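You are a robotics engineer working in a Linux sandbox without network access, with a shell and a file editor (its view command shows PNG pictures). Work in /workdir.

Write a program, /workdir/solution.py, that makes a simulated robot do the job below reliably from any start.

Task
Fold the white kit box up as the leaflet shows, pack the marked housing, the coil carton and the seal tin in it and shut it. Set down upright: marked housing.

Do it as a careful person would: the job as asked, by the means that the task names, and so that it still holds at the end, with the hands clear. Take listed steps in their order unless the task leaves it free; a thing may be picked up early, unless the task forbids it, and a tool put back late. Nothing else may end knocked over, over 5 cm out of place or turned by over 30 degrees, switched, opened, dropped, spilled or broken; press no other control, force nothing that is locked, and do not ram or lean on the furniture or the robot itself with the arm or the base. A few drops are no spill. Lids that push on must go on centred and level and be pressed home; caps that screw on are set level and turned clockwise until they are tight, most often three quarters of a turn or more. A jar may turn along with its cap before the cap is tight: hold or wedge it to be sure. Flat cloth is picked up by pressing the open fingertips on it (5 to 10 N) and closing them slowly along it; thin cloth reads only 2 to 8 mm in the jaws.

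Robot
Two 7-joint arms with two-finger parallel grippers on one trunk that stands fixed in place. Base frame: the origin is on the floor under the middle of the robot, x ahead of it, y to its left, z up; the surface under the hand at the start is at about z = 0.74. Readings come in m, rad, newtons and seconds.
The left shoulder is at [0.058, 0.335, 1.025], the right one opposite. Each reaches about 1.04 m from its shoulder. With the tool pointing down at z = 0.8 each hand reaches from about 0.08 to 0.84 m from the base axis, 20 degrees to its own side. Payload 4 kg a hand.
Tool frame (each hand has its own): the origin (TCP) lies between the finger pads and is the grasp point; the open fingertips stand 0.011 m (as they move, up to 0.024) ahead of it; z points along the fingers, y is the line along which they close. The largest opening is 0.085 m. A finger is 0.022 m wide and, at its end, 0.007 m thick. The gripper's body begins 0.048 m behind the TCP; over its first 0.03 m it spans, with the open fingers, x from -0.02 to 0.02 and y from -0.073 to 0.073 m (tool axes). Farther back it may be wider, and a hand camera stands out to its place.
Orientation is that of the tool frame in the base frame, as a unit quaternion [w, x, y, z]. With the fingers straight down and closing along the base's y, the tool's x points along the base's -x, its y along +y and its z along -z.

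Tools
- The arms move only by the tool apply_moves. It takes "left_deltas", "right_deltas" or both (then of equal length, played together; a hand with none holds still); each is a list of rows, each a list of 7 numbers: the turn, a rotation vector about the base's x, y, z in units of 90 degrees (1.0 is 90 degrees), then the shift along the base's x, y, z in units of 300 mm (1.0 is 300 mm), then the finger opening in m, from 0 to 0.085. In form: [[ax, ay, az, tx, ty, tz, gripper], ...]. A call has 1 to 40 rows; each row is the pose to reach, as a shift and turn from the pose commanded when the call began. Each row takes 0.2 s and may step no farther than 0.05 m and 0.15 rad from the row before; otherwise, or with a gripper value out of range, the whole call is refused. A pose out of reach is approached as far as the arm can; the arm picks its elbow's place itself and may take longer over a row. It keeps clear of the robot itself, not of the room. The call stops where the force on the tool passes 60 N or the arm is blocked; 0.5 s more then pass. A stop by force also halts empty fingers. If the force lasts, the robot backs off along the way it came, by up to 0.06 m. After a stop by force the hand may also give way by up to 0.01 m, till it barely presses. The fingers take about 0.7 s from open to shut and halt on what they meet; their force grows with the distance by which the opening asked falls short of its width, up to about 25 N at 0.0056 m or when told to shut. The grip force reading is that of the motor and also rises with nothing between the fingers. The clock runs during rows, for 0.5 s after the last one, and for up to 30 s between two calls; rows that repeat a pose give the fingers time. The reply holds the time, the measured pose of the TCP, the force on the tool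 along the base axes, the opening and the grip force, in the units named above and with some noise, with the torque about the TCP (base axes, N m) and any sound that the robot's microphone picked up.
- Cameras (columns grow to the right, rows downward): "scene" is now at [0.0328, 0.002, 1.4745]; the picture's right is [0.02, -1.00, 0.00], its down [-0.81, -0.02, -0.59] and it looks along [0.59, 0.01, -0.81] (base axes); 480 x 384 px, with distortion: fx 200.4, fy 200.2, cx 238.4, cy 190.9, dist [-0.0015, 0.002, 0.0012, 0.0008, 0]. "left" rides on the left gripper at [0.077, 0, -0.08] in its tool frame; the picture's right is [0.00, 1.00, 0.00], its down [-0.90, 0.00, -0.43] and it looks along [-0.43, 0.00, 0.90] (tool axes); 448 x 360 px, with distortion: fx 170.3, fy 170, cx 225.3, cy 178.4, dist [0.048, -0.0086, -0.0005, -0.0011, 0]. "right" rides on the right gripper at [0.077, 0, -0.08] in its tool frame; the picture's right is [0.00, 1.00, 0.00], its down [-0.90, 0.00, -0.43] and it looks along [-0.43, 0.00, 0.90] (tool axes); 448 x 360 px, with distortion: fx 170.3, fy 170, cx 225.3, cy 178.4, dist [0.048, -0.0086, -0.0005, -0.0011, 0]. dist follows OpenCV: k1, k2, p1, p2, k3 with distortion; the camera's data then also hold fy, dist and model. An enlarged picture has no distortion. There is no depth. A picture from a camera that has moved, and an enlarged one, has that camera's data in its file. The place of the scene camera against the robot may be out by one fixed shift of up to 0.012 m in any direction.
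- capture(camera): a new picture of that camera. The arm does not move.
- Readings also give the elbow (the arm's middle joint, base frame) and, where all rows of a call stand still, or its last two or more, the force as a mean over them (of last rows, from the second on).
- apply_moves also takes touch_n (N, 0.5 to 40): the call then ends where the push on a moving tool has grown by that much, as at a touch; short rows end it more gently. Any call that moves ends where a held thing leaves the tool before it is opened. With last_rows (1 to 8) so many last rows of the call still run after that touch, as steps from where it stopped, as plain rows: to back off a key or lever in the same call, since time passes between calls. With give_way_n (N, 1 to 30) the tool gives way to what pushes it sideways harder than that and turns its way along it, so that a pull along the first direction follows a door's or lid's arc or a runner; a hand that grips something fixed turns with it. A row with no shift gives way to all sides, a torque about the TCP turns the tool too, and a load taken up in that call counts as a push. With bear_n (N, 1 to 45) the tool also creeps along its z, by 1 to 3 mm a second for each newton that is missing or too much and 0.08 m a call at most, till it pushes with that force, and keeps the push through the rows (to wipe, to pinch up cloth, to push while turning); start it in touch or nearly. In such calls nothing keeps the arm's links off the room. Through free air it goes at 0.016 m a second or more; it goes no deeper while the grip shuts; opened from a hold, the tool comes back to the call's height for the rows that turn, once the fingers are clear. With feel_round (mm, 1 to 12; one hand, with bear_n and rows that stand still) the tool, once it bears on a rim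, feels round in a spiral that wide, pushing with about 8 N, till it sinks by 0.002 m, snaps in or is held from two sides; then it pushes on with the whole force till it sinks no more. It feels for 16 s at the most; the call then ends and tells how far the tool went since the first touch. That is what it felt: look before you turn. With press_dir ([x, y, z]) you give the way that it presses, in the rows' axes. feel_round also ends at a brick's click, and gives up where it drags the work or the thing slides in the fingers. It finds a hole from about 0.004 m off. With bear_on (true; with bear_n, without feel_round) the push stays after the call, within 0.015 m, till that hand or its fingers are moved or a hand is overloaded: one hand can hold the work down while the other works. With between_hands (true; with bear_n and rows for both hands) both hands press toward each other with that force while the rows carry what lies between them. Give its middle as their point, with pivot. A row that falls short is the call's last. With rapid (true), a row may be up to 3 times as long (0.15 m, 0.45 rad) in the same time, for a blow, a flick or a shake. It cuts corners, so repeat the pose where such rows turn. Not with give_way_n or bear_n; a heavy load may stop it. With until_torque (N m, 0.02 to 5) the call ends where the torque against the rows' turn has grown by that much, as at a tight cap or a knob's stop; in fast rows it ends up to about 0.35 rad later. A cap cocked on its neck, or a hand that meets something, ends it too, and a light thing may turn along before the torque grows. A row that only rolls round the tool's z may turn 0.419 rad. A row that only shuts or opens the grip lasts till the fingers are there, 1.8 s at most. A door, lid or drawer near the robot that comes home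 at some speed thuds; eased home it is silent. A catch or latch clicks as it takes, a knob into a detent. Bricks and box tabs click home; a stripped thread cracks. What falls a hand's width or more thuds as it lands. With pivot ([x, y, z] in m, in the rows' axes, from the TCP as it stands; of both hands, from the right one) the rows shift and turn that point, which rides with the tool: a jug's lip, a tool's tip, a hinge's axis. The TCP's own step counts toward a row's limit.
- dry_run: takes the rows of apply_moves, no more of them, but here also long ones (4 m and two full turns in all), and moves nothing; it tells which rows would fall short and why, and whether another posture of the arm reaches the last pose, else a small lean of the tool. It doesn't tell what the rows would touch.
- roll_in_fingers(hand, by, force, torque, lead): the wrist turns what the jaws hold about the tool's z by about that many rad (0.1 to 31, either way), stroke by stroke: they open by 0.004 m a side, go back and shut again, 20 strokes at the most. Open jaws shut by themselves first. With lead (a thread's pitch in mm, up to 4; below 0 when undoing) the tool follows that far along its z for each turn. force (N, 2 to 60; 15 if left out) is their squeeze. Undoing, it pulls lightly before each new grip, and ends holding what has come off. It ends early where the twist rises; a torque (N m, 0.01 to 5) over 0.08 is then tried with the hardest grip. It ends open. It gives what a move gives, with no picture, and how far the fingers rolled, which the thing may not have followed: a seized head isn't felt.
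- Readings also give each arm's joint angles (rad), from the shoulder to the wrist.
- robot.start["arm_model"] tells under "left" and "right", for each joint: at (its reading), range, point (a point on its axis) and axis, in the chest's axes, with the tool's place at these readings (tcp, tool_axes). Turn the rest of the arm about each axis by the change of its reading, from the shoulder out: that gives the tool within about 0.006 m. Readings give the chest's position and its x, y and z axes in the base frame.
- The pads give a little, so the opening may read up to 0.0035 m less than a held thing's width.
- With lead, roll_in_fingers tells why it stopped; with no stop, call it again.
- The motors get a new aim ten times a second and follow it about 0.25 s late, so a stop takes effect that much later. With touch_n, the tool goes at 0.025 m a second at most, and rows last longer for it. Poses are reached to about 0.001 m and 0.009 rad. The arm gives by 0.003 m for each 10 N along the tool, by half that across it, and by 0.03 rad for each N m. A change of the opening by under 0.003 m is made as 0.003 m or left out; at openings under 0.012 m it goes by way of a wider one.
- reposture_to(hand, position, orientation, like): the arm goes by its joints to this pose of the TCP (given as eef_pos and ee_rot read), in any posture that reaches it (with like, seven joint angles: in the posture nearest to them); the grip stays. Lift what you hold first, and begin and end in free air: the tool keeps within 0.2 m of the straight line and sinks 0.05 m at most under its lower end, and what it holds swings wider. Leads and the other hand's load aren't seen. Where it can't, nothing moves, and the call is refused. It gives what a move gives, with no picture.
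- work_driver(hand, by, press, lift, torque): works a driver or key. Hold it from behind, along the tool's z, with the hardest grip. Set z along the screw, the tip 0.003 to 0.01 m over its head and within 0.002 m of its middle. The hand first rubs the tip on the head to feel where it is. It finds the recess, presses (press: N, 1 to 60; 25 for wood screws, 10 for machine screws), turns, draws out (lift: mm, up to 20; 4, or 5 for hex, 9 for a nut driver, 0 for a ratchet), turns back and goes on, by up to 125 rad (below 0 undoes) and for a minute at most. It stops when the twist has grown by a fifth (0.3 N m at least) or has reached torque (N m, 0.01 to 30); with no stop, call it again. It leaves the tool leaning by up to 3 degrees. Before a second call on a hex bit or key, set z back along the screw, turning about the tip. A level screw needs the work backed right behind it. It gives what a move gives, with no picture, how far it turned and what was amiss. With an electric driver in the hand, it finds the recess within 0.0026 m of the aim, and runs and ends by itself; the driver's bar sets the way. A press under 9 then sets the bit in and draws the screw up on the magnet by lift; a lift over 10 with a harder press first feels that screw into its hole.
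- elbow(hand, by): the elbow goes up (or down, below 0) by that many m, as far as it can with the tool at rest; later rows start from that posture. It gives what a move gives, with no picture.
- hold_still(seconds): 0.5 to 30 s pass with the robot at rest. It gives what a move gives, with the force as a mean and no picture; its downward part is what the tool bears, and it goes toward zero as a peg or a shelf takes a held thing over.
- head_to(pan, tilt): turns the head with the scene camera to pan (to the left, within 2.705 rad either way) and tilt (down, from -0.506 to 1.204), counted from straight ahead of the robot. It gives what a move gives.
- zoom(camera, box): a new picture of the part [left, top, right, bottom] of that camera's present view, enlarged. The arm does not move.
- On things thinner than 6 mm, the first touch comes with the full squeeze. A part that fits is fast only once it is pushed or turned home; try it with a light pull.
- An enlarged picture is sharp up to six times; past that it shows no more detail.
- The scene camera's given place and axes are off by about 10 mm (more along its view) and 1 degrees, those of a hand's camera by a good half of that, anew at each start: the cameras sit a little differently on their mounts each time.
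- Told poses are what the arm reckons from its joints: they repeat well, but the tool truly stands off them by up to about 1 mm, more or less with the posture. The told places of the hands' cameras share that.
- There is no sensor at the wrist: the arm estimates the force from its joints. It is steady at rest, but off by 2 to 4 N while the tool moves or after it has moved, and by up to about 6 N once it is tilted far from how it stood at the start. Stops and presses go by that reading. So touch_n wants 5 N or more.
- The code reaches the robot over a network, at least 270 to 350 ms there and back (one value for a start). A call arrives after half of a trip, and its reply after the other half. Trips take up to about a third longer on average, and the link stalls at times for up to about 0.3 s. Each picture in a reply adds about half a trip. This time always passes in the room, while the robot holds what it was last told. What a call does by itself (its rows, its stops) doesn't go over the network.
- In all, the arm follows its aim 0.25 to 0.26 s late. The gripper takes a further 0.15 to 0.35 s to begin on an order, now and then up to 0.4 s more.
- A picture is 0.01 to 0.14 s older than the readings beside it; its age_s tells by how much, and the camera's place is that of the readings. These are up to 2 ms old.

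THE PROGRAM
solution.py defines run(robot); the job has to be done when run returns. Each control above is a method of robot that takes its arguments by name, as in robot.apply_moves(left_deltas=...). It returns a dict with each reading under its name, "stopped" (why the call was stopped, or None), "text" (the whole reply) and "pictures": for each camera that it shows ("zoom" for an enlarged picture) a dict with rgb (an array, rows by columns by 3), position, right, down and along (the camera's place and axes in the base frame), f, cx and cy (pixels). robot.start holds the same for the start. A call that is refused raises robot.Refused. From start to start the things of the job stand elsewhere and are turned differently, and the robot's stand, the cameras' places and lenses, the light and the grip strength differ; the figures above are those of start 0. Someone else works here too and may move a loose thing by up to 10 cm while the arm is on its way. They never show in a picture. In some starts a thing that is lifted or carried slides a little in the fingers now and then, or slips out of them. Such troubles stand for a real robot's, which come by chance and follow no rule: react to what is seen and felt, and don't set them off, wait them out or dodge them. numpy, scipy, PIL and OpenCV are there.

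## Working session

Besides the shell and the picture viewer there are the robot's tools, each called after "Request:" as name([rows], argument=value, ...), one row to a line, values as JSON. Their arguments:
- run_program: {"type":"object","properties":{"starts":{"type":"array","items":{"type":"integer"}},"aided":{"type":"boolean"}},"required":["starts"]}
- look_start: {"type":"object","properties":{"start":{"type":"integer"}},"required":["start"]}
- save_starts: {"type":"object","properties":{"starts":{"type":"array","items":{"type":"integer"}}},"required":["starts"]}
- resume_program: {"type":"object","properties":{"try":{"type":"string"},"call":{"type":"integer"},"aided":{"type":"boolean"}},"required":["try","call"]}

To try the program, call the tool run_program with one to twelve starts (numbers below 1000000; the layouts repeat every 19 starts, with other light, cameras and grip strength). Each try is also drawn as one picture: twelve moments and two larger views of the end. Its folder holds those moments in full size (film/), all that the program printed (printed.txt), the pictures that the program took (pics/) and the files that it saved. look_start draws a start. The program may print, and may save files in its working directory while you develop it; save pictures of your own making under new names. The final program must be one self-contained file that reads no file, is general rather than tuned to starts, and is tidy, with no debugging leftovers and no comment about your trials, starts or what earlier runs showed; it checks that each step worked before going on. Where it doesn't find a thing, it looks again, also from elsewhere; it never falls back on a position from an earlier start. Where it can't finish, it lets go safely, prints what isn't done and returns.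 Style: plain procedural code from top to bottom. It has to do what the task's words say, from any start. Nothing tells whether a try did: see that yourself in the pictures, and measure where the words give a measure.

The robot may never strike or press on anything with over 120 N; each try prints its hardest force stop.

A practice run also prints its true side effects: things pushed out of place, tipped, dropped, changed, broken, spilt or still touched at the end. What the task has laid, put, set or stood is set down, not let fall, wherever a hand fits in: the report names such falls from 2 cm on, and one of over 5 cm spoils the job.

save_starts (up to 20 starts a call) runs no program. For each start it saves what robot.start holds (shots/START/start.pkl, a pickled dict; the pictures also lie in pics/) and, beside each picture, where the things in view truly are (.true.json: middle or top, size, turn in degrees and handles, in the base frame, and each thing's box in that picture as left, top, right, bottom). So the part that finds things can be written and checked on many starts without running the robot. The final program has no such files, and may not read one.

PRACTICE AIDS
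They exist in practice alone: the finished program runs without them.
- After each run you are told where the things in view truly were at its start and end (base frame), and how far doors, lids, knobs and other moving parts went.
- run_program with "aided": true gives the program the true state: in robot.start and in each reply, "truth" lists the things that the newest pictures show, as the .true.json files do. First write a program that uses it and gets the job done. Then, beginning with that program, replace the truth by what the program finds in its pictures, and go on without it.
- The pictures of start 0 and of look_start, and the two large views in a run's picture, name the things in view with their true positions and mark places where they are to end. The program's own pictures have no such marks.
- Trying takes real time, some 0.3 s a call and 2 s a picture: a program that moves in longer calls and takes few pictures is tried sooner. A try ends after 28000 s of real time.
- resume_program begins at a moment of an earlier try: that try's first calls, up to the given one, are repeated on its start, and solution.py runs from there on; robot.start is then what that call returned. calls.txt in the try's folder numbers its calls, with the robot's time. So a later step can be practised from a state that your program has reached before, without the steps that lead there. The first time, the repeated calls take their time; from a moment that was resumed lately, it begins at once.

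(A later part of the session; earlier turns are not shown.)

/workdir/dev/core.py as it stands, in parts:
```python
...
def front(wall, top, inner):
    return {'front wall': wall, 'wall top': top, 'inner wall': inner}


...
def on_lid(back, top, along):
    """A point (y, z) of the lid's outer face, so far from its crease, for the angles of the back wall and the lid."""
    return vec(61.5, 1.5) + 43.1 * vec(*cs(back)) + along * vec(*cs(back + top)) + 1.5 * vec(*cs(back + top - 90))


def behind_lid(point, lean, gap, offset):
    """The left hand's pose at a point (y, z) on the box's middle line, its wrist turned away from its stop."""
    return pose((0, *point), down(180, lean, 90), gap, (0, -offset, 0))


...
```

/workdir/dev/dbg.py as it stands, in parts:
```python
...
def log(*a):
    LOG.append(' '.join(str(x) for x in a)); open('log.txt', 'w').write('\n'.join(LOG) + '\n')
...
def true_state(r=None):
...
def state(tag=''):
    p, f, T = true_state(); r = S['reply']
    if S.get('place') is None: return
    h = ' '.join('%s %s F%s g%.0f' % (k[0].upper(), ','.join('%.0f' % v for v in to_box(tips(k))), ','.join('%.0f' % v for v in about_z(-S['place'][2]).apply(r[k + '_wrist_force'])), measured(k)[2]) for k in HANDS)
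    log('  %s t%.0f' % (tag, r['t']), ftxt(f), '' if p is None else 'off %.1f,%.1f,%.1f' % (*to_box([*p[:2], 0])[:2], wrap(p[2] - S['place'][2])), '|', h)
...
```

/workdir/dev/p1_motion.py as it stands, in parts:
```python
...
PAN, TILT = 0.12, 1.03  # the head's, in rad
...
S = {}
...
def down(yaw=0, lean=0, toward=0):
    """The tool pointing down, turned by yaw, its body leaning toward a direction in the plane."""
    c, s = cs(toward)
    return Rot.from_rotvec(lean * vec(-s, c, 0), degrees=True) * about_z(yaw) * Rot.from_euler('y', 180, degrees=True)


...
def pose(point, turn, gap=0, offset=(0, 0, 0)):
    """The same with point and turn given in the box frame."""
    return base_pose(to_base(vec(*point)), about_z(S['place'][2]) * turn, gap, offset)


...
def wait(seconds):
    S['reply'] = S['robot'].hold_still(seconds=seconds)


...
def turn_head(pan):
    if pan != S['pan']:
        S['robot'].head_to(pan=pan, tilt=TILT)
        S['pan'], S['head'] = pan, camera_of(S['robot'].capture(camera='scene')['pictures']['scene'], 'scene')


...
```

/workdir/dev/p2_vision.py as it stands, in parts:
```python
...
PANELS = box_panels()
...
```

View /workdir/pics/a.png

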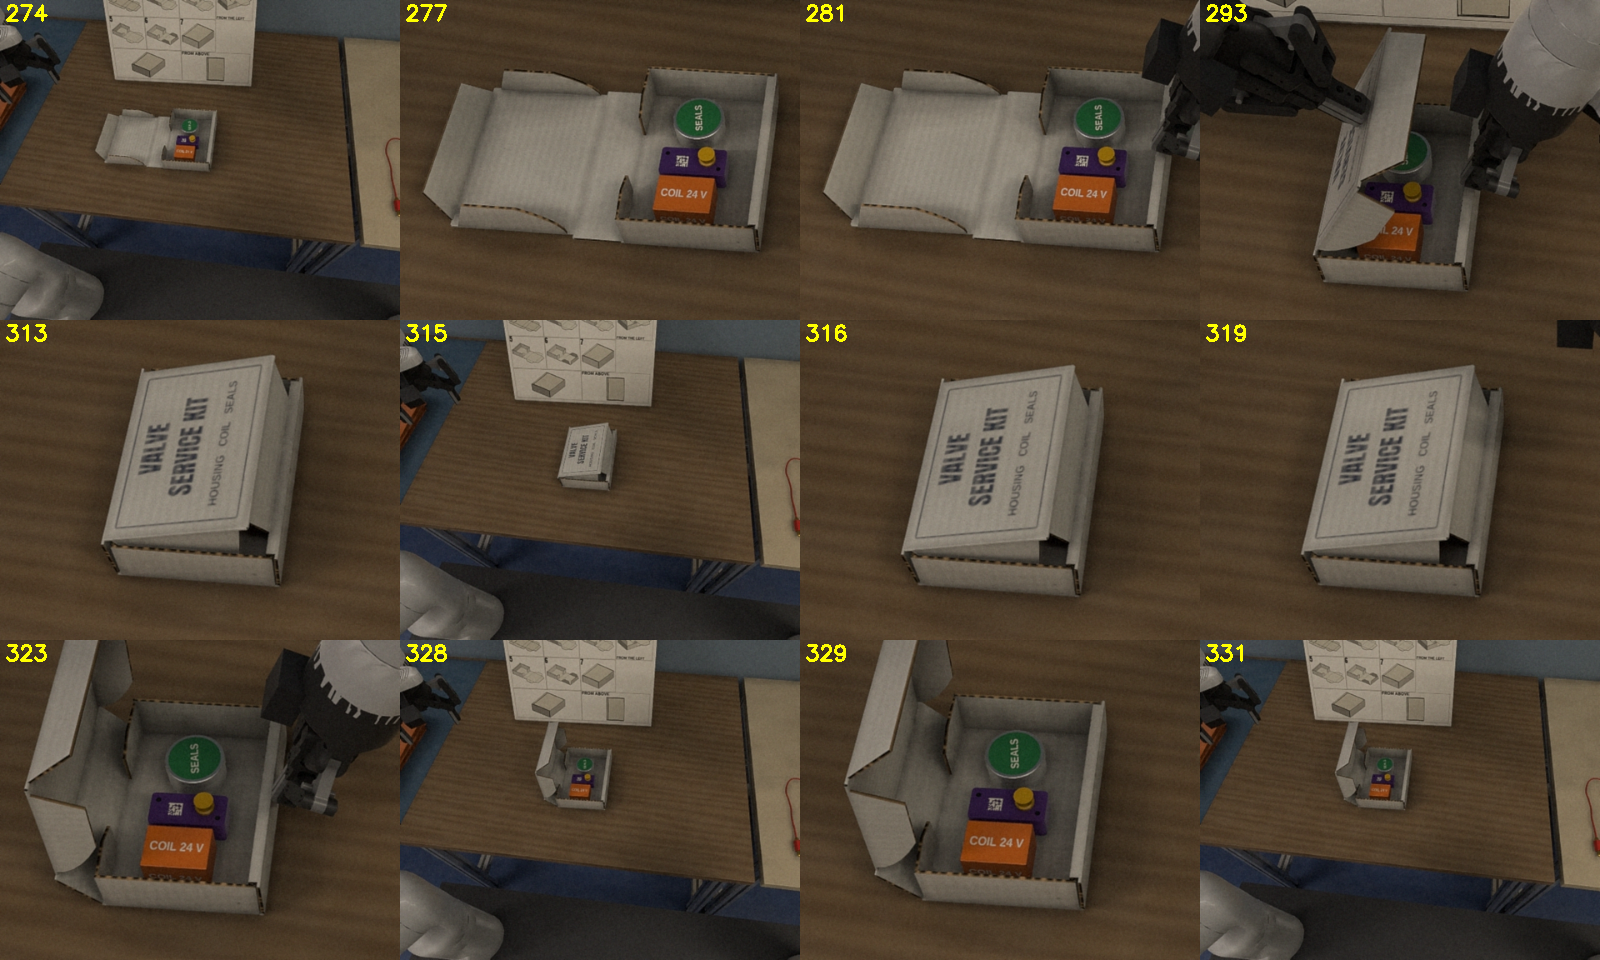

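View /workdir/pics/b.png

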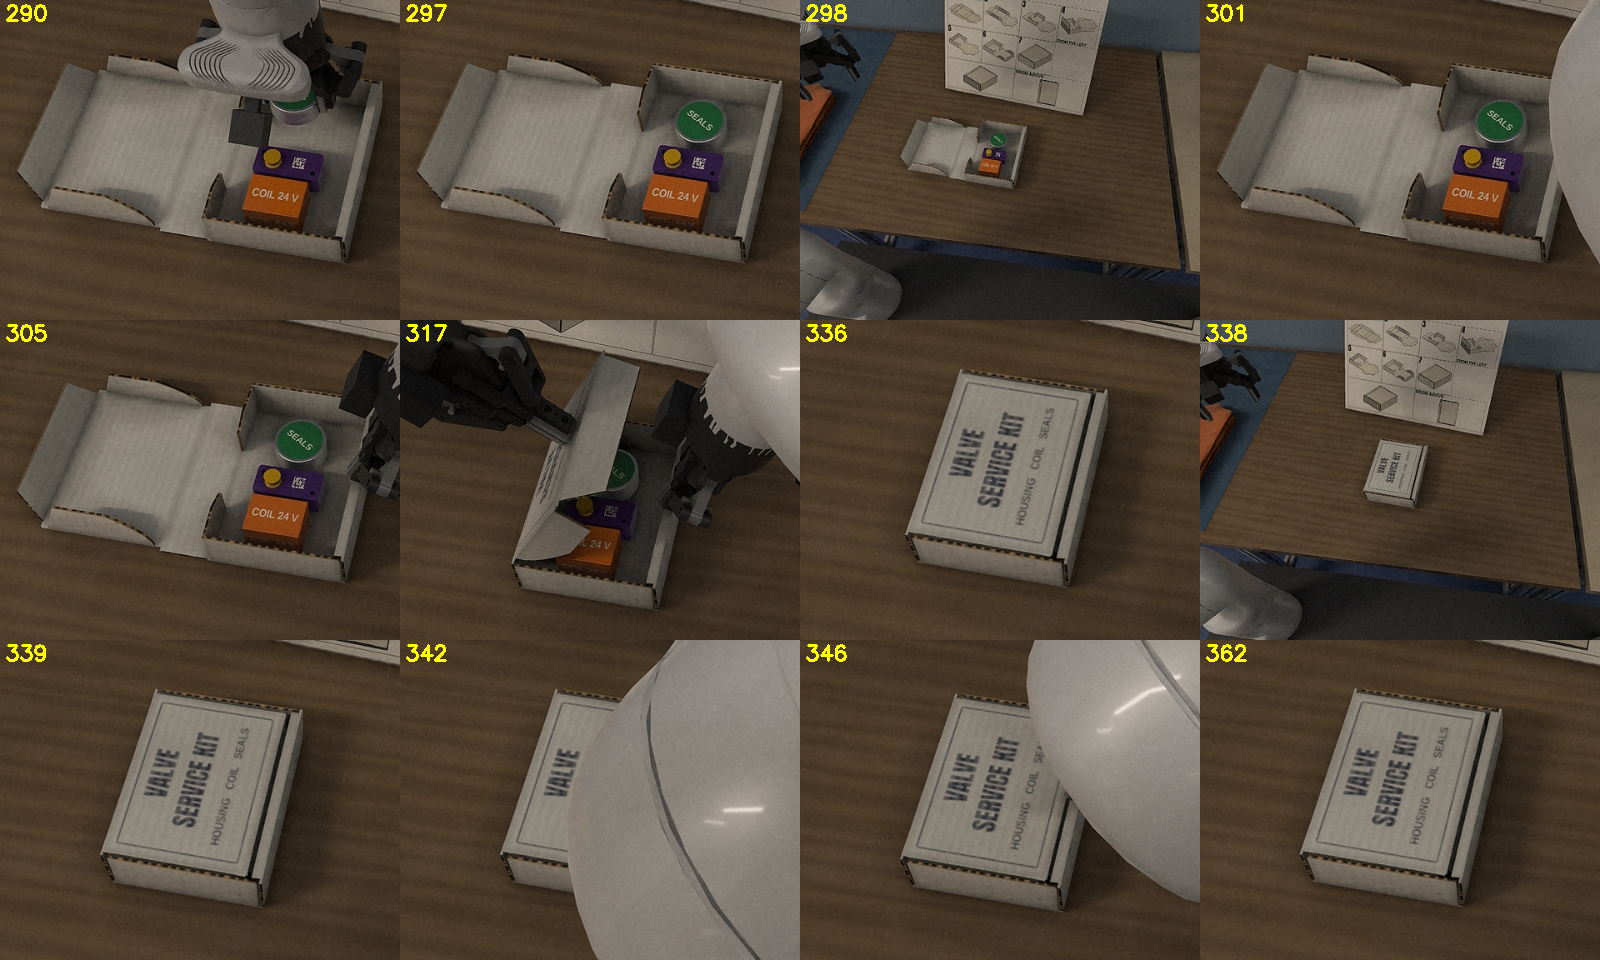

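```bash
cd /workdir; for d in runs/051_* runs/055_* runs/056* runs/057* runs/058*; do echo "== $d"; sed -n '/^SHUT THE LID/,$p' $d/log.txt | grep -E "KEY|home|flap down|flap left|^  shut|look.*Lid" | sed -E 's/ (Ls|Rs|LFe|RFe|LBe|RBe|F|I)=[0-9-]+//g; s/\| L ([^R]*)R.*/| \1/' | cut -c1-150 | tail -5; done
```

```text
== runs/051_start39
  flap down t622 T=92 B=86 Lid=80 Fl=107 Lw=98 off -0.3,-2.1,-0.7 | 0,28,47 F-0,3,4 g82 
  flap left t623 T=92 B=86 Lid=81 Fl=92 Lw=98 Rw=99 off -0.2,-2.1,-0.7 | 0,28,47 F-0,4,2 g82 
  home t625 T=92 B=87 Lid=93 Fl=86 Lw=98 Rw=99 off -0.1,-2.9,-0.7 | -0,27,34 F0,2,0 g80 
  look v63 moved 1.9 q0.97 s1.00 err -0.7,-1.2,-0.1 B=90(87) Lid=91(93) Fl=94(?)
  shut t644 B=87 Lid=93 Lw=98 Rw=99 off -0.7,-1.2,-0.1 | -62,287,251 F-0,1,0 g85 
== runs/051_start47
  flap down t627 T=92 B=86 Lid=81 Fl=102 Rw=99 off -0.5,0.0,-0.0 | 1,29,47 F0,3,5 g82 
  flap left t630 T=92 B=86 Lid=82 Fl=92 Lw=98 Rw=99 off -1.0,-1.9,-0.4 | -0,28,46 F-0,1,4 g80 
  home t632 T=92 B=87 Lid=93 Fl=86 Lw=98 Rw=99 off -1.3,-1.9,-0.5 | -0,26,33 F1,1,2 g80 
  look v62 moved 0.4 q0.93 s1.00 err -1.2,-2.1,-0.2 B=91(87) Lid=91(93) Fl=94(?)
  shut t651 B=87 Lid=93 Lw=98 Rw=99 off -1.2,-2.1,-0.2 | -79,182,251 F2,0,0 g85 
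== runs/051_start56
  flap down t609 T=92 B=86 Lid=81 Fl=99 Rw=101 off -1.2,0.0,-0.6 | 1,29,47 F-1,2,5 g82 
  flap left t611 T=92 B=86 Lid=82 Fl=92 Lw=101 Rw=101 off -1.2,-1.1,-0.5 | 0,27,45 F-0,1,1 g80 
  home t613 T=92 B=87 Lid=94 Fl=86 Lw=101 Rw=101 off -1.2,-1.9,-0.5 | -0,26,33 F-0,-1,0 g80 
  look v62 moved 0.1 q0.96 s1.00 err -1.4,-1.8,-0.7 B=90(87) Lid=90(94) Fl=96(?)
  shut t632 B=87 Lid=94 Lw=101 Rw=101 off -1.4,-1.8,-0.7 | -72,237,250 F1,0,0 g85 
== runs/051_start57
  flap down t761 T=91 B=85 Lid=79 Fl=107 Lw=99 off 0.8,-3.3,0.2 | 1,28,48 F1,2,6 g82 
  flap left t763 T=91 B=86 Lid=80 Fl=92 Lw=99 Rw=100 off 0.7,-3.2,0.2 | 1,28,47 F1,2,4 g82 
  home t764 T=91 B=87 Lid=93 Fl=86 Lw=99 Rw=100 off 0.7,-3.2,0.2 | 0,27,33 F0,1,3 g81 
  look v70 moved 2.0 q0.95 s1.00 err -0.2,-1.7,0.5 B=90(87) Lid=91(93) Fl=92(?)
  shut t784 B=87 Lid=93 Lw=99 off -0.2,-1.7,0.5 | -161,260,251 F-0,1,-0 g85 
== runs/051_start59
  flap down t585 T=93 B=86 Lid=81 Fl=108 Rw=100 off -0.1,-2.9,0.6 | 1,28,47 F1,1,5 g82 
  flap left t586 T=93 B=86 Lid=82 Fl=92 Lw=101 Rw=100 off -0.5,-3.0,0.3 | 0,27,46 F2,2,2 g81 
  home t588 T=93 B=88 Lid=93 Fl=87 Lw=101 Rw=100 off -0.5,-3.3,0.3 | -1,26,33 F-1,2,0 g80 
  look v61 moved 2.2 q0.97 s1.00 err -0.6,-0.7,0.4 B=90(87) Lid=91(93) Fl=89(?)
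  shut t606 B=87 Lid=93 Lw=101 Rw=100 off -0.6,-0.7,0.4 | -25,243,250 F-0,1,-0 g85 
== runs/051_start60
  flap down t711 T=92 B=87 Lid=93 Fl=86 Rw=99 off -1.2,-2.7,-0.4 | 0,27,45 F0,-2,1 g80 
  flap left t713 T=92 B=87 Lid=93 Fl=86 Lw=98 Rw=99 off -1.2,-2.6,-0.4 | 0,27,45 F-0,-1,1 g80 
  home t714 T=92 B=87 Lid=93 Fl=86 Lw=98 Rw=99 off -1.2,-2.6,-0.4 | -0,27,33 F-0,-2,1 g80 
  look v70 moved 1.1 q0.96 s1.00 err -1.4,-1.5,-0.2 B=90(87) Lid=91(93) Fl=106(?)
  shut t733 B=87 Lid=93 Lw=98 Rw=99 off -1.4,-1.5,-0.2 | -84,285,250 F-1,-1,-1 g85 
== runs/051_start62
  flap down t728 T=93 B=86 Lid=80 Fl=109 Rw=97 off -1.1,-3.1,-0.0 | 0,29,48 F-0,3,3 g81 
  flap left t730 T=93 B=86 Lid=81 Fl=92 Lw=100 Rw=97 off -0.7,-3.2,-0.3 | 1,29,47 F-0,3,1 g80 
  home t732 T=93 B=87 Lid=92 Fl=87 Lw=100 Rw=97 off -0.7,-3.2,-0.3 | 0,27,34 F-1,0,1 g80 
  look v70 moved 1.6 q0.95 s1.00 err -1.2,-1.6,0.3 B=89(87) Lid=92(93) Fl=98(?)
  shut t751 B=87 Lid=93 Lw=100 off -1.2,-1.6,0.3 | -125,304,250 F0,1,-1 g85 
== runs/051_start63
  flap down t671 T=93 B=86 Lid=81 Fl=103 Rw=101 off -0.5,-0.8,0.0 | 0,28,47 F1,2,4 g82 
  flap left t672 T=93 B=86 Lid=81 Fl=92 Lw=100 Rw=101 off -0.5,-1.0,-0.0 | 0,28,47 F1,3,4 g82 
  home t674 T=93 B=87 Lid=93 Fl=86 Lw=100 Rw=101 off -0.5,-1.2,0.0 | 1,27,34 F0,2,3 g80 
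  look v70 moved 0.6 q0.94 s1.00 err -0.9,-1.5,-0.1 B=90(87) Lid=91(93) Fl=95(?)
  shut t693 B=87 Lid=93 Lw=100 Rw=101 off -0.9,-1.5,-0.1 | -54,241,251 F0,-0,-0 g85 
== runs/055_start64
  flap down t876 T=92 B=85 Lid=78 Fl=104 Rw=96 off 0.0,-1.8,-0.2 | 1,28,47 F-0,2,4 g82 
  flap left t878 T=92 B=86 Lid=79 Fl=92 Lw=95 Rw=96 off -0.1,-1.9,-0.2 | 1,28,47 F-1,2,2 g82 
  home t880 T=92 B=88 Lid=92 Fl=88 Lw=95 Rw=96 off -0.3,-2.1,-0.3 | -0,26,33 F0,2,1 g80 
  look v104 moved 1.2 q0.92 s1.00 err -1.2,-1.6,-1.0 B=90(87) Lid=91(93) Fl=91(?)
  shut t898 B=87 Lid=93 Lw=95 Rw=96 off -1.2,-1.6,-1.0 | -32,216,250 F0,1,-2 g85 
== runs/055_start65
  flap down t919 T=92 B=85 Lid=80 Fl=108 Lw=94 off -0.7,-2.7,-0.4 | 0,28,47 F-1,1,5 g82 
  flap left t921 T=92 B=86 Lid=81 Fl=92 Lw=94 Rw=92 off -0.6,-2.6,-0.4 | 0,28,46 F-1,1,2 g81 
  home t922 T=92 B=88 Lid=92 Fl=88 Lw=94 Rw=92 off -0.6,-2.6,-0.4 | -0,27,34 F-2,0,2 g80 
  look v97 moved 1.3 q0.98 s1.00 err -1.5,-2.4,0.2 B=90(87) Lid=92(93) Fl=104(?)
  shut t941 B=87 Lid=93 Lw=94 Rw=92 off -1.5,-2.4,0.2 | 6,300,250 F-1,0,-0 g85 
== runs/055_start66
  flap down t730 T=92 B=85 Lid=79 Fl=104 Rw=94 off -0.1,-1.5,0.4 | 1,29,47 F-0,2,5 g82 
  flap left t731 T=92 B=86 Lid=80 Fl=92 Lw=94 Rw=94 off -0.3,-2.1,0.2 | 0,28,46 F0,1,2 g81 
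  home t734 T=92 B=87 Lid=93 Fl=86 Lw=94 Rw=94 off -0.2,-3.1,0.2 | 0,26,33 F1,1,1 g80 
  look v81 moved 0.7 q0.94 s1.00 err -1.0,-3.0,0.1 B=90(87) Lid=91(94) Fl=90(?)
  shut t752 B=87 Lid=94 Lw=94 Rw=94 off -1.0,-3.0,0.1 | -71,184,250 F0,0,0 g85 
== runs/055_start67
== runs/055_start68
  flap down t891 T=91 B=86 Lid=80 Fl=103 Rw=91 off 1.1,-1.7,0.1 | 1,28,47 F-1,2,4 g82 
  flap left t893 T=91 B=86 Lid=81 Fl=92 Lw=93 Rw=91 off 0.7,-1.7,-0.1 | 1,28,46 F0,2,2 g81 
  home t895 T=91 B=87 Lid=94 Fl=86 Lw=93 Rw=91 off 0.5,-2.0,-0.1 | 0,26,32 F-2,1,1 g80 
  look v92 moved 0.2 q0.93 s1.00 err 0.6,-1.9,0.4 B=90(87) Lid=90(94) Fl=94(?)
  shut t914 B=87 Lid=94 Lw=93 Rw=91 off 0.6,-1.9,0.4 | -113,302,250 F-0,1,0 g85 
== runs/055_start69
== runs/055_start70
== runs/055_start71
  flap down t721 T=90 B=86 Lid=81 Fl=104 Rw=95 off -0.8,0.3,-0.5 | 0,28,47 F0,3,5 g82 
  flap left t723 T=90 B=86 Lid=82 Fl=92 Lw=93 Rw=95 off -0.9,-0.3,-0.4 | 0,28,46 F1,2,3 g82 
  home t726 T=90 B=87 Lid=92 Fl=87 Lw=93 Rw=95 off -0.7,-0.8,-0.9 | -0,27,34 F1,-0,3 g81 
  look v82 moved 1.1 q0.93 s1.00 err -1.1,-1.8,-0.6 B=90(87) Lid=91(93) Fl=103(?)
  shut t745 B=87 Lid=93 Lw=93 Rw=95 off -1.1,-1.8,-0.6 | -48,305,250 F0,0,-0 g85 
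== runs/055_start72
== runs/055_start73
  flap down t906 T=92 B=85 Lid=79 Fl=109 Lw=93 off 0.5,-3.9,-0.6 | 1,27,46 F-0,2,5 g82 
  flap left t908 T=92 B=86 Lid=80 Fl=92 Lw=93 Rw=93 off 0.3,-3.9,-0.6 | 1,28,46 F-0,2,4 g82 
  home t909 T=92 B=89 Lid=90 Fl=90 Lw=93 Rw=93 off 0.4,-3.8,-0.6 | 1,27,34 F-1,-0,3 g82 
  look v103 moved 2.9 q0.94 s1.00 err 0.2,-1.3,0.0 B=90(87) Lid=92(93) Fl=98(?)
  shut t928 B=87 Lid=93 Lw=93 Rw=93 off 0.2,-1.3,0.0 | -15,268,250 F0,-1,1 g85 
== runs/056_start70
== runs/057_start69
== runs/058_start67
```

```bash
cd /workdir; cat >> dev/dbg.py <<'EOF'
def from_truth():
    turn_head(PAN); r = S['robot'].zoom(camera='scene', box=[100, 60, 380, 284]); S['reply']['truth'] = r['truth']
    p, f, T = true_state(); S['place'] = p; S['table'] = 740.0
    S['folds'] = {**{n: 89 for n in PANELS if n[0] in ('side', 'ear')}, **front(90, 85, 95), ('wing', 1): 93, ('wing', -1): 93, 'flap': 55, **f}
    state('resumed')
def watch(n, dt=1.0):
    for i in range(n):
        wait(dt); S['reply']['truth'] = S['robot'].zoom(camera='scene', box=[180, 100, 300, 196])['truth']; state('watch')
EOF
python3 dev/mk.py "from_truth(); S['left'] = (*S['left'][:2], 80); watch(3, 1.2)
move(step=4, left=[shifted('left', (0, 3, 4)), shifted('left', (0, 6, 12))]); state('off')
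move(step=20, left=shifted('left', (0, 30, 70))); state('away'); watch(12, 2)"
```

```text
(no output)
```

Request:
resume_program(try="061_start108", call=261, aided=true)

```text
start 108: the program ran to its end; ended at 651 s after 36 calls; force stops 0; side effects: none; picture: runs/062_start108/film.png
truly, at the start (base frame, m): white kit box middle [0.398, 0.152, 0.741], turned 21.0 degrees; marked housing middle [0.637, -0.066, 0.756], turned 129.0 degrees; white kit box inside top [0.397, 0.154, 0.743], turned 21.0 degrees; coil carton middle [0.49, -0.106, 0.755], turned -169.0 degrees; seal tin middle [0.405, -0.111, 0.75], turned 32.0 degrees; red air hose middle [0.46, -0.385, 0.743]; red plug middle [0.341, -0.355, 0.747], turned -90.0 degrees; white kit box right side middle [0.494, 0.188, 0.741], turned to 0.0 degrees (shut 90.0, open 0.0); white kit box right back ear middle [0.465, 0.265, 0.741], turned to 0.0 degrees (shut 90.0, open 0.0); white kit box right front ear middle [0.524, 0.108, 0.741], turned to -0.0 degrees (shut 90.0, open 0.0); red plug middle [0.341, -0.415, 0.747], turned -90.0 degrees; white kit box back wall middle [0.368, 0.23, 0.741], turned to -0.0 degrees (shut 90.0, open 0.0); white kit box right lid wing middle [0.427, 0.338, 0.741], turned to 0.0 degrees (shut 90.0, open 0.0); white kit box front wall middle [0.427, 0.074, 0.741], turned to -0.0 degrees (shut 90.0, open 0.0); leaflet middle [0.773, 0.239, 0.873], turned -87.0 degrees; white kit box wall top middle [0.436, 0.051, 0.741], turned to -0.0 degrees (shut 90.0, open 0.0)
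truly, at the end (base frame, m): white kit box middle [0.47, 0.172, 0.741], turned 2.0 degrees; marked housing middle [0.463, 0.177, 0.759], turned 92.0 degrees; white kit box inside top [0.47, 0.173, 0.743], turned 2.0 degrees; coil carton middle [0.423, 0.177, 0.758], turned -88.0 degrees; seal tin middle [0.512, 0.18, 0.753], turned 11.0 degrees; white kit box lid flap middle [0.471, 0.123, 0.801], turned to 88.2 degrees (shut 90.0, open 0.0); white kit box wall top middle [0.471, 0.113, 0.784], turned to 91.8 degrees (shut 90.0, open 0.0); white kit box front wall middle [0.471, 0.11, 0.763], turned to 89.3 degrees (shut 90.0, open 0.0); white kit box inner wall middle [0.471, 0.117, 0.763], turned to 87.2 degrees (shut 90.0, open 0.0); white kit box lid middle [0.469, 0.183, 0.801], turned to 78.1 degrees (shut 90.0, open 0.0); white kit box left front ear middle [0.417, 0.112, 0.763], turned to 89.5 degrees (shut 90.0, open 0.0); white kit box right front ear middle [0.526, 0.115, 0.763], turned to 89.5 degrees (shut 90.0, open 0.0); white kit box back wall middle [0.468, 0.235, 0.763], turned to 85.2 degrees (shut 90.0, open 0.0); white kit box left back ear middle [0.411, 0.229, 0.763], turned to 89.2 degrees (shut 90.0, open 0.0); white kit box right back ear middle [0.525, 0.232, 0.763], turned to 89.2 degrees (shut 90.0, open 0.0); white kit box left lid wing middle [0.394, 0.173, 0.786], turned to 93.5 degrees (shut 90.0, open 0.0)
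truly, parts that move: white kit box right side turns from 90 (shut) to 0 (open) degrees: 0 at the start, 0 to 135.7 on the way, 89.5 at the end; white kit box right back ear turns from 90 (shut) to 0 (open) degrees: 0 at the start, -2.7 to 155 on the way, 89.2 at the end; white kit box right front ear turns from 90 (shut) to 0 (open) degrees: -0 at the start, -2.7 to 154.6 on the way, 89.5 at the end; white kit box back wall turns from 90 (shut) to 0 (open) degrees: -0 at the start, -0.3 to 90.6 on the way, 85.2 at the end; white kit box right lid wing turns from 90 (shut) to 0 (open) degrees: 0 at the start, 0 to 159.1 on the way, 93.3 at the end; white kit box front wall turns from 90 (shut) to 0 (open) degrees: -0 at the start, -0 to 91.9 on the way, 89.3 at the end; white kit box wall top turns from 90 (shut) to 0 (open) degrees: -0 at the start, -0 to 94 on the way, 91.8 at the end; white kit box lid flap turns from 90 (shut) to 0 (open) degrees: 0 at the start, 0 to 100.9 on the way, 88.2 at the end
```

```bash
cd /workdir; cat runs/062_*/log.txt | cut -c1-220
```

```text
  resumed t594 Rs=90 LBe=89 RBe=89 F=89 T=92 I=87 B=85 Lid=78 Fl=88 Lw=94 Rw=94 off 0.0,0.0,0.0 | L 1,29,46 F-5,5,23 g83 R -1,-110,68 F1,-1,-0 g0
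  watch t598 Rs=90 LBe=89 RBe=89 F=89 T=92 I=87 B=85 Lid=78 Fl=88 Lw=94 Rw=94 off 0.2,-0.4,-0.2 | L 1,29,46 F-4,4,22 g83 R -0,-110,68 F1,-1,-0 g0
  watch t601 Rs=90 LBe=89 RBe=89 F=89 T=92 I=87 B=85 Lid=78 Fl=88 Lw=94 Rw=93 off 0.5,-0.7,-0.2 | L 1,29,46 F-4,4,22 g83 R -0,-110,68 F1,-1,-0 g0
  watch t603 Rs=90 LBe=89 RBe=89 F=89 T=92 I=87 B=85 Lid=78 Fl=88 Lw=94 Rw=93 off 0.5,-0.7,-0.2 | L 1,29,46 F-4,4,22 g83 R -0,-110,68 F1,-1,-0 g0
   STOP stopped in row 5 (left hand): the held thing left the tool; the comman
  off t607 Ls=90 LBe=89 RBe=89 F=89 T=92 I=87 B=85 Lid=78 Fl=88 Lw=94 Rw=93 off 0.5,-0.7,-0.1 | L 0,35,55 F-2,-1,-0 g80 R -0,-110,68 F1,-1,-0 g0
  away t610 LFe=90 RFe=90 LBe=89 RBe=89 F=89 T=92 I=87 B=85 Lid=78 Fl=88 Lw=94 off 0.5,-0.7,-0.2 | L -0,64,125 F-1,-1,-0 g80 R -0,-110,68 F1,-1,-0 g0
  watch t613 LFe=90 RFe=90 LBe=89 RBe=89 F=89 T=92 I=87 B=85 Lid=78 Fl=88 Lw=94 off 0.5,-0.7,-0.2 | L -0,64,125 F-1,-1,-0 g80 R -0,-110,68 F1,-1,-0 g0
  watch t616 LFe=90 RFe=90 LBe=89 RBe=89 F=89 T=92 I=87 B=85 Lid=78 Fl=88 Lw=94 off 0.5,-0.7,-0.2 | L -0,64,125 F-1,-1,-0 g80 R -0,-110,68 F1,-1,-0 g0
  watch t620 LFe=90 RFe=90 LBe=89 RBe=89 F=89 T=92 I=87 B=85 Lid=78 Fl=88 Lw=94 off 0.5,-0.7,-0.2 | L -0,64,125 F-1,-1,-0 g80 R -0,-110,68 F1,-1,-0 g0
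  watch t623 LFe=90 RFe=90 LBe=89 RBe=89 F=89 T=92 I=87 B=85 Lid=78 Fl=88 Lw=94 off 0.5,-0.7,-0.2 | L -0,64,125 F-1,-1,-0 g80 R -0,-110,68 F0,-1,-0 g0
  watch t626 LFe=90 RFe=90 LBe=89 RBe=89 F=89 T=92 I=87 B=85 Lid=78 Fl=88 Lw=94 off 0.5,-0.7,-0.2 | L -0,64,125 F-1,-1,-0 g80 R -0,-110,68 F1,-1,-1 g0
  watch t630 LFe=90 RFe=90 LBe=89 RBe=89 F=89 T=92 I=87 B=85 Lid=78 Fl=88 Lw=94 off 0.5,-0.7,-0.2 | L -0,64,125 F-1,-1,-0 g80 R -0,-110,68 F0,-1,-0 g0
  watch t633 LFe=90 RFe=90 LBe=89 RBe=89 F=89 T=92 I=87 B=85 Lid=78 Fl=88 Lw=94 off 0.5,-0.7,-0.2 | L -0,64,125 F-1,-1,-0 g80 R -0,-110,68 F0,-1,-0 g0
  watch t636 LFe=90 RFe=90 LBe=89 RBe=89 F=89 T=92 I=87 B=85 Lid=78 Fl=88 Lw=94 off 0.5,-0.7,-0.2 | L -0,64,125 F-1,-1,-0 g80 R -0,-110,68 F0,-1,-0 g0
  watch t640 LFe=90 RFe=90 LBe=89 RBe=89 F=89 T=92 I=87 B=85 Lid=78 Fl=88 Lw=94 off 0.5,-0.7,-0.2 | L -0,64,125 F-1,-1,-0 g80 R -0,-110,68 F1,-1,-0 g0
  watch t643 LFe=90 RFe=90 LBe=89 RBe=89 F=89 T=92 I=87 B=85 Lid=78 Fl=88 Lw=94 off 0.5,-0.7,-0.2 | L -0,64,125 F-1,-1,-0 g80 R -0,-110,68 F1,-0,-0 g0
  watch t647 LFe=90 RFe=90 LBe=89 RBe=89 F=89 T=92 I=87 B=85 Lid=78 Fl=88 Lw=94 off 0.5,-0.7,-0.2 | L -0,64,125 F-1,-1,-0 g80 R -0,-110,68 F1,-1,-0 g0
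  watch t650 LFe=90 RFe=90 LBe=89 RBe=89 F=89 T=92 I=87 B=85 Lid=78 Fl=88 Lw=94 off 0.5,-0.7,-0.2 | L -0,64,125 F-1,-1,-0 g80 R -0,-110,68 F1,-1,-0 g0
end t650 cpu 1
```

```bash
cd /workdir; cat > dev/lidcode.txt <<'EOF'
from_truth(); S['left'] = (*S['left'][:2], 80); S['right'] = (*S['right'][:2], 0)
def lowered(top, lean=None):
    y, z = on_lid(91, top - 1, 72)
    return behind_lid((y, z), lean or np.degrees(np.arccos((64.5 - y) / 80)), 80, -40)
def tucking(y, z, lean=10):
    return pose((0, y, z), down(90, lean, -90), 0, (-11, 0, 0))
d = S['right'][0] - tucking(-85, 64, 12)[0]; log('R off', d, 'L off', S['left'][0] - lowered(65)[0], np.degrees((S['right'][1] * tucking(-85, 64, 12)[1].inv()).as_rotvec()))
S['place'] = S['place'] + (*d[:2], 0); S['table'] += d[2]
EOF
python3 dev/mk.py "$(cat dev/lidcode.txt)
for y, z in ((-72, 62), (-64, 55), (-56, 51), (-46, 50)): move(step=4, right=tucking(y, z)); state('flap in')
for a in (69, 72, 75, 77, 79): move(step=4, left=lowered(a)); state('flap down %d' % a)
move(step=15, right=[tucking(-60, 52), tucking(-100, 70)]); state('flap left')
move(step=4, left=[lowered(85), lowered(90)]); state('home')"
```

```text
(no output)
```

Request:
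resume_program(try="061_start108", call=257, aided=true)

```text
start 108: the program ran to its end; ended at 604 s after 15 calls; force stops 0; side effects: kit box lid is still touched; picture: runs/063_start108/film.png
truly, at the start (base frame, m): white kit box middle [0.398, 0.152, 0.741], turned 21.0 degrees; marked housing middle [0.637, -0.066, 0.756], turned 129.0 degrees; white kit box inside top [0.397, 0.154, 0.743], turned 21.0 degrees; coil carton middle [0.49, -0.106, 0.755], turned -169.0 degrees; seal tin middle [0.405, -0.111, 0.75], turned 32.0 degrees; red air hose middle [0.46, -0.385, 0.743]; red plug middle [0.341, -0.355, 0.747], turned -90.0 degrees; white kit box right side middle [0.494, 0.188, 0.741], turned to 0.0 degrees (shut 90.0, open 0.0); white kit box right back ear middle [0.465, 0.265, 0.741], turned to 0.0 degrees (shut 90.0, open 0.0); white kit box right front ear middle [0.524, 0.108, 0.741], turned to -0.0 degrees (shut 90.0, open 0.0); red plug middle [0.341, -0.415, 0.747], turned -90.0 degrees; white kit box back wall middle [0.368, 0.23, 0.741], turned to -0.0 degrees (shut 90.0, open 0.0); white kit box right lid wing middle [0.427, 0.338, 0.741], turned to 0.0 degrees (shut 90.0, open 0.0); white kit box front wall middle [0.427, 0.074, 0.741], turned to -0.0 degrees (shut 90.0, open 0.0); leaflet middle [0.773, 0.239, 0.873], turned -87.0 degrees; white kit box wall top middle [0.436, 0.051, 0.741], turned to -0.0 degrees (shut 90.0, open 0.0)
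truly, at the end (base frame, m): white kit box middle [0.469, 0.171, 0.741], turned 2.0 degrees; marked housing middle [0.462, 0.176, 0.759], turned 92.0 degrees; white kit box inside top [0.469, 0.172, 0.743], turned 2.0 degrees; coil carton middle [0.423, 0.176, 0.758], turned -88.0 degrees; seal tin middle [0.511, 0.18, 0.753], turned 12.0 degrees; white kit box lid middle [0.468, 0.178, 0.784], turned to 93.5 degrees (shut 90.0, open 0.0); white kit box back wall middle [0.466, 0.233, 0.763], turned to 87.1 degrees (shut 90.0, open 0.0); white kit box right back ear middle [0.524, 0.231, 0.763], turned to 89.3 degrees (shut 90.0, open 0.0); white kit box left back ear middle [0.409, 0.227, 0.763], turned to 89.3 degrees (shut 90.0, open 0.0); white kit box wall top middle [0.471, 0.112, 0.784], turned to 91.8 degrees (shut 90.0, open 0.0); white kit box right lid wing middle [0.544, 0.178, 0.768], turned to 93.7 degrees (shut 90.0, open 0.0); white kit box left lid wing middle [0.393, 0.172, 0.768], turned to 93.8 degrees (shut 90.0, open 0.0); white kit box front wall middle [0.471, 0.109, 0.763], turned to 89.3 degrees (shut 90.0, open 0.0); white kit box lid flap middle [0.47, 0.12, 0.766], turned to 86.0 degrees (shut 90.0, open 0.0); white kit box inner wall middle [0.471, 0.116, 0.763], turned to 87.2 degrees (shut 90.0, open 0.0); white kit box right side middle [0.55, 0.173, 0.763], turned to 89.5 degrees (shut 90.0, open 0.0)
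truly, parts that move: white kit box right side turns from 90 (shut) to 0 (open) degrees: 0 at the start, 0 to 135.7 on the way, 89.5 at the end; white kit box right back ear turns from 90 (shut) to 0 (open) degrees: 0 at the start, -2.7 to 155 on the way, 89.3 at the end; white kit box right front ear turns from 90 (shut) to 0 (open) degrees: -0 at the start, -2.7 to 154.6 on the way, 89.5 at the end; white kit box back wall turns from 90 (shut) to 0 (open) degrees: -0 at the start, -0.3 to 90.6 on the way, 87.1 at the end; white kit box right lid wing turns from 90 (shut) to 0 (open) degrees: 0 at the start, 0 to 159.1 on the way, 93.7 at the end; white kit box front wall turns from 90 (shut) to 0 (open) degrees: -0 at the start, -0 to 91.9 on the way, 89.3 at the end; white kit box wall top turns from 90 (shut) to 0 (open) degrees: -0 at the start, -0 to 94 on the way, 91.8 at the end; white kit box lid flap turns from 90 (shut) to 0 (open) degrees: 0 at the start, 0 to 101.5 on the way, 86 at the end
```

```bash
cd /workdir; cat runs/063_*/log.txt | sed -E 's/ (Ls|Rs|LFe|RFe|LBe|RBe|F|I)=[0-9-]+//g' | cut -c1-220
```

```text
  resumed t584 T=92 B=91 Lid=63 Fl=42 Lw=94 Rw=94 off 0.0,0.0,0.0 | L 0,34,57 F-3,1,1 g80 R -0,-93,61 F-0,-0,1 g0
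R off [-0.4  2.9 -0.4] L off [-0.1  4.   0.8] [-0.1  0.2 -0. ]
  flap in t588 T=92 B=91 Lid=63 Fl=44 Rw=94 off 0.3,-2.9,0.0 | L 0,31,57 F-2,1,1 g80 R 0,-84,60 F-1,-1,-0 g0
  flap in t590 T=92 B=89 Lid=63 Fl=62 Rw=94 off 0.3,-2.9,0.0 | L 1,31,58 F-3,2,4 g81 R -0,-77,52 F0,-4,1 g0
  flap in t591 T=92 B=83 Lid=70 Fl=70 Rw=94 off 0.6,-2.6,-0.2 | L 1,31,58 F-3,2,4 g82 R 0,-70,47 F1,-5,-1 g0
  flap in t593 T=92 B=83 Lid=68 Fl=82 Rw=94 off 1.0,-1.0,0.0 | L 1,33,60 F-3,3,7 g83 R 1,-62,47 F0,-8,0 g0
  flap down 69 t595 T=92 B=84 Lid=70 Fl=88 Rw=94 off 1.0,-1.0,0.0 | L 2,32,58 F-2,4,11 g84 R 1,-62,47 F0,-8,0 g0
  flap down 72 t596 T=92 B=85 Lid=72 Fl=95 Rw=94 off 1.0,-1.0,0.0 | L 2,30,55 F-1,4,8 g83 R 1,-61,47 F-0,-7,-0 g0
  flap down 75 t597 T=92 B=85 Lid=74 Fl=98 Rw=94 off 1.0,-1.0,0.0 | L 2,30,52 F-2,3,7 g83 R 1,-61,47 F-0,-6,0 g0
  flap down 77 t598 T=92 B=86 Lid=76 Fl=102 Rw=94 off 1.0,-0.6,0.0 | L 2,29,49 F-0,2,5 g82 R 1,-60,48 F0,-5,-1 g0
  flap down 79 t599 T=92 B=86 Lid=79 Fl=101 Rw=94 off 1.0,-0.6,0.0 | L 1,28,47 F-1,3,5 g82 R 1,-60,48 F0,-5,-1 g0
   STOP stopped in row 3 (left hand): the held thing left the tool; the comman
  flap left t602 T=92 B=86 Lid=81 Fl=92 Lw=94 Rw=94 off 0.2,-2.3,-0.0 | L 0,28,46 F-2,2,2 g81 R -0,-111,68 F-0,-1,1 g0
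  home t604 T=92 B=87 Lid=93 Fl=86 Lw=94 Rw=94 off 0.5,-2.5,-0.1 | L 0,27,33 F-0,1,2 g80 R -0,-111,68 F-1,-2,1 g0
end t604 cpu 1
```

```bash
cd /workdir; for d in runs/047_* runs/051_* runs/055_* ; do sed -n '/^SHUT THE LID/,$p' $d/log.txt | grep -E "^  (lid low|flap in|flap down)" | sed -E 's/ (Ls|Rs|LFe|RFe|LBe|RBe|F|I|T|Lw|Rw)=[0-9-]+//g; s/ t[0-9]+//; s/off [^,]*,([^,]*),[^ ]*/off \1/; s/ g[0-9]+//g; s/\| L [^R]*R/R/; s/flap//' | tr -d '\n'; echo; done | grep .; grep -hE "look.* Fl=[0-9]+\([0-9]+\)$" runs/05[15]*/log.txt | grep -v Lid | grep -oE "Fl=.*" | tr '\n' ' '
```

```text
  lid low B=91 Lid=64 Fl=54 off -1.7 R 0,-95,62 F1,-0,-1   in B=84 Lid=68 Fl=94 off -1.7 R 0,-60,48 F-0,-7,1   down B=86 Lid=80 Fl=104 off -1.4 R 0,-58,48 F1,-5,0
  lid low B=91 Lid=64 Fl=39 off -1.7 R -0,-96,61 F-0,0,0   in B=83 Lid=68 Fl=78 off 0.4 R 1,-62,47 F-1,-10,0   down B=86 Lid=77 Fl=101 off 0.4 R 0,-59,47 F-1,-5,1
  lid low B=91 Lid=64 Fl=53 off -1.5 R 1,-96,62 F0,2,1   in B=83 Lid=70 Fl=89 off -0.9 R 1,-61,47 F0,-5,-1   down B=86 Lid=81 Fl=100 off 0.1 R 1,-59,47 F1,-5,-1
  lid low B=91 Lid=64 Fl=52 off -2.4 R -0,-96,61 F1,1,-0   in B=83 Lid=68 Fl=89 off -1.4 R 0,-60,47 F1,-6,-1   down B=85 Lid=78 Fl=104 off -1.4 R -0,-58,47 F1,-4,-1
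  lid low B=91 Lid=64 Fl=53 off -3.4 R -1,-97,62 F-0,2,-1   in B=83 Lid=69 Fl=94 off -3.1 R -0,-61,47 F2,-4,-1   down B=86 Lid=80 Fl=107 off -2.1 R -1,-59,47 F2,-1,-0
  lid low B=91 Lid=64 Fl=51 off -2.3 R 0,-96,62 F-2,2,-0   in B=83 Lid=69 Fl=90 off -1.0 R 1,-60,46 F-3,-3,0   down B=86 Lid=81 Fl=102 off 0.0 R 0,-59,47 F-2,-2,-0
  lid low B=91 Lid=64 Fl=50 off -1.7 R -0,-96,61 F0,-2,0   in B=83 Lid=69 Fl=87 off -0.3 R 1,-60,47 F-1,-8,3   down B=86 Lid=81 Fl=99 off 0.0 R 1,-59,47 F-1,-5,-0
  lid low B=91 Lid=62 Fl=54 off -4.6 R -0,-96,62 F0,1,0   in B=83 Lid=67 Fl=93 off -4.2 R 1,-60,48 F-0,-7,1   down B=85 Lid=79 Fl=107 off -3.3 R 1,-58,48 F0,-4,1
  lid low B=91 Lid=63 Fl=56 off -2.9 R -0,-96,62 F0,1,0   in B=86 Lid=66 Fl=98 off -2.9 R 0,-59,47 F1,-5,-0   down B=86 Lid=81 Fl=108 off -2.9 R 0,-58,47 F1,-3,0
  lid low B=91 Lid=63 Fl=54 off -3.8 R 0,-95,61 F3,-0,-2   in B=84 Lid=68 Fl=95 off -3.5 R 0,-60,47 F-0,-8,0   down B=85 Lid=79 Fl=105 off -1.5 R -0,-58,47 F1,-6,-2  lid low B=87 Lid=93 Fl=86 off -2.7 R 0,-96,62 F1,0,-2   in B=87 Lid=93 Fl=86 off -2.7 R 0,-57,48 F0,-3,-0   down B=87 Lid=93 Fl=86 off -2.7 R 0,-57,48 F1,-3,-2
  lid low B=91 Lid=63 Fl=54 off -3.5 R -0,-96,61 F-1,2,1   in B=83 Lid=68 Fl=95 off -3.1 R 1,-60,47 F0,-5,0   down B=86 Lid=80 Fl=109 off -3.1 R -0,-59,47 F-0,-4,0
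  lid low B=91 Lid=63 Fl=54 off -2.1 R 0,-96,63 F-2,-1,1   in B=83 Lid=69 Fl=91 off -2.1 R 0,-60,47 F-1,-5,2   down B=86 Lid=81 Fl=103 off -0.8 R -0,-58,47 F-0,-5,3
  lid low B=91 Lid=63 Fl=53 off -3.8 R -0,-96,61 F-0,2,-1   in B=83 Lid=68 Fl=89 off -2.5 R 0,-60,48 F1,-5,1   down B=85 Lid=78 Fl=104 off -1.8 R 0,-58,48 F2,-4,2
  lid low B=91 Lid=63 Fl=55 off -3.0 R -0,-95,62 F0,1,-1   in B=83 Lid=69 Fl=94 off -2.7 R 0,-59,48 F1,-7,0   down B=85 Lid=80 Fl=108 off -2.7 R 0,-57,48 F2,-5,-0
  lid low B=91 Lid=62 Fl=53 off -4.6 R -0,-96,60 F0,0,-1   in B=83 Lid=68 Fl=87 off -2.2 R 1,-60,47 F-1,-5,2   down B=85 Lid=79 Fl=104 off -1.5 R 1,-59,47 F1,-2,-1
  lid low B=91 Lid=64 Fl=52 off -2.7 R 1,-96,61 F0,-0,0   in B=83 Lid=69 Fl=92 off -2.0 R 1,-60,47 F-2,-6,0   down B=86 Lid=80 Fl=103 off -1.7 R 1,-59,47 F-0,-5,0
  lid low B=91 Lid=64 Fl=54 off -2.6 R 0,-95,61 F-1,-1,0   in B=84 Lid=69 Fl=95 off -2.3 R 1,-59,47 F-0,-6,3   down B=86 Lid=81 Fl=104 off 0.3 R 0,-57,48 F-0,-4,1
  lid low B=91 Lid=63 Fl=54 off -5.6 R 0,-96,62 F1,0,-0   in B=83 Lid=68 Fl=93 off -4.6 R 1,-61,47 F1,-6,0   down B=85 Lid=79 Fl=109 off -3.9 R 0,-58,48 F2,-2,-0
Fl=9(18) Fl=60(54) Fl=7(18) Fl=63(51) Fl=7(15) Fl=61(54) Fl=4(14) Fl=4(16) Fl=4(15) Fl=5(15) Fl=63(54) Fl=8(15) Fl=63(57) Fl=8(19) Fl=61(55) Fl=8(19) Fl=62(55) Fl=4(14) Fl=4(14) Fl=3(14) Fl=5(14) Fl=62(54) Fl=61(53) Fl=62(56) Fl=63(53) Fl=59(54) Fl=58(52) Fl=59(54) Fl=63(55) Fl=62(54) Fl=61(53) Fl=63(54) 
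```

```bash
cd /workdir; for d in runs/047_* runs/051_start39 runs/051_start47 runs/055_start64; do echo $d; sed -n '/^RAISE THE FLAP/,/^PACK/p' $d/log.txt | sed -E 's/ (Ls|Rs|LFe|RFe|LBe|RBe|F|I|T|Lw|Rw)=[0-9-]+//g' | grep -E "over|look" | tail -3 | cut -c1-170; done; python3 - <<'EOF'
import glob, cv2, numpy as np
fs = sorted(glob.glob('runs/061_start108/pics/*_zoom.png'))
print([f[-12:-9] for f in fs])
EOF
```

```text
runs/047_start39
  look v41 moved 2.8 q0.91 s0.45 err -1.5,-0.9,-0.0 Fl=9(18)
  over t446 Fl=97 off -1.5,-0.9,-0.0 | L 20,203,30 F0,6,2 g24 R -22,162,4 F-1,1,23 g0
  look v42 moved 0.2 q0.92 s0.54 err -1.4,-0.8,-0.1 Fl=61(54)
runs/047_start47
  look v39 moved 2.5 q0.88 s0.47 err -1.2,-2.5,0.0 Fl=7(18)
  over t426 Fl=93 off -1.2,-2.5,0.0 | L 20,203,31 F0,4,4 g24 R -22,163,4 F-3,3,22 g0
  look v40 moved 0.1 q0.90 s0.53 err -1.3,-2.5,-0.1 Fl=64(52)
runs/047_start53
  look v38 moved 2.6 q0.88 s0.51 err -1.7,-1.2,-0.3 Fl=9(16)
  over t390 Fl=96 off -1.7,-1.2,-0.3 | L 20,203,29 F0,4,2 g25 R -23,164,5 F-2,-4,22 g0
  look v39 moved 0.1 q0.90 s0.60 err -1.7,-1.2,-0.4 Fl=60(55)
runs/047_start56
  look v44 moved 3.5 q0.89 s0.48 err -2.4,-2.0,-0.5 Fl=8(18)
  over t450 Fl=91 off -2.4,-2.0,-0.5 | L 20,204,31 F-1,2,1 g24 R -22,163,5 F-1,-5,24 g0
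  look v45 moved 0.2 q0.92 s0.55 err -2.3,-2.1,-0.6 Fl=59(51)
runs/047_start59
  look v39 moved 2.5 q0.90 s0.46 err -0.9,-1.5,0.1 Fl=6(18)
  over t400 Fl=95 off -0.9,-1.5,0.1 | L 19,204,31 F-0,4,2 g24 R -23,162,5 F-2,-5,28 g0
  look v40 moved 0.2 q0.91 s0.53 err -0.8,-1.5,0.1 Fl=62(54)
runs/047_start61
  look v38 moved 2.8 q0.91 s0.48 err -0.5,-1.8,-0.1 Fl=8(18)
  over t389 Fl=94 off -0.5,-1.8,-0.1 | L 20,204,31 F0,6,5 g25 R -22,160,5 F-2,-8,28 g0
  look v39 moved 0.2 q0.92 s0.57 err -0.6,-1.6,-0.2 Fl=59(53)
runs/051_start39
  look v40 moved 2.3 q0.90 s0.46 err -0.9,-0.8,-0.0 Fl=9(18)
  over t432 Fl=96 off -0.9,-0.8,-0.0 | L 21,204,30 F1,5,1 g24 R -22,163,4 F-1,-3,25 g0
  look v41 moved 0.2 q0.92 s0.54 err -0.9,-0.7,-0.1 Fl=60(54)
runs/051_start47
  look v38 moved 3.2 q0.88 s0.47 err -1.6,-2.4,-0.2 Fl=7(18)
  over t423 Fl=91 off -1.6,-2.4,-0.2 | L 20,204,31 F-0,3,6 g24 R -21,163,4 F-4,2,22 g0
  look v39 moved 0.1 q0.89 s0.55 err -1.6,-2.7,-0.2 Fl=63(51)
runs/055_start64
  look v38 moved 2.9 q0.88 s0.47 err -0.8,-1.6,-0.6
  over t396 Fl=94 off -0.8,-1.6,-0.6 | L 20,203,30 F0,5,3 g24 R -22,162,6 F-0,-6,21 g0
  look v39 moved 0.3 q0.91 s0.55 err -0.9,-1.7,-0.6 Fl=61(53)
['005', '008', '010', '013', '014', '022', '025', '027', '030', '034', '037', '039', '042', '045', '046', '048', '049', '054', '062', '070', '078', '085', '093', '100', '106', '114', '121', '128', '135', '138', '162', '167', '173', '180', '187', '194', '198', '204', '211', '215', '217', '219', '227', '232', '234', '235', '236', '238', '241', '248', '255', '256', '257', '259', '266', '273', '274', '277', '281', '293', '313', '315', '316', '319', '323', '328', '329', '331', '332', '334', '336', '340', '343', '345', '347', '351', '357', '362', '364', '368', '374', '379', '381', '385', '391']
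```

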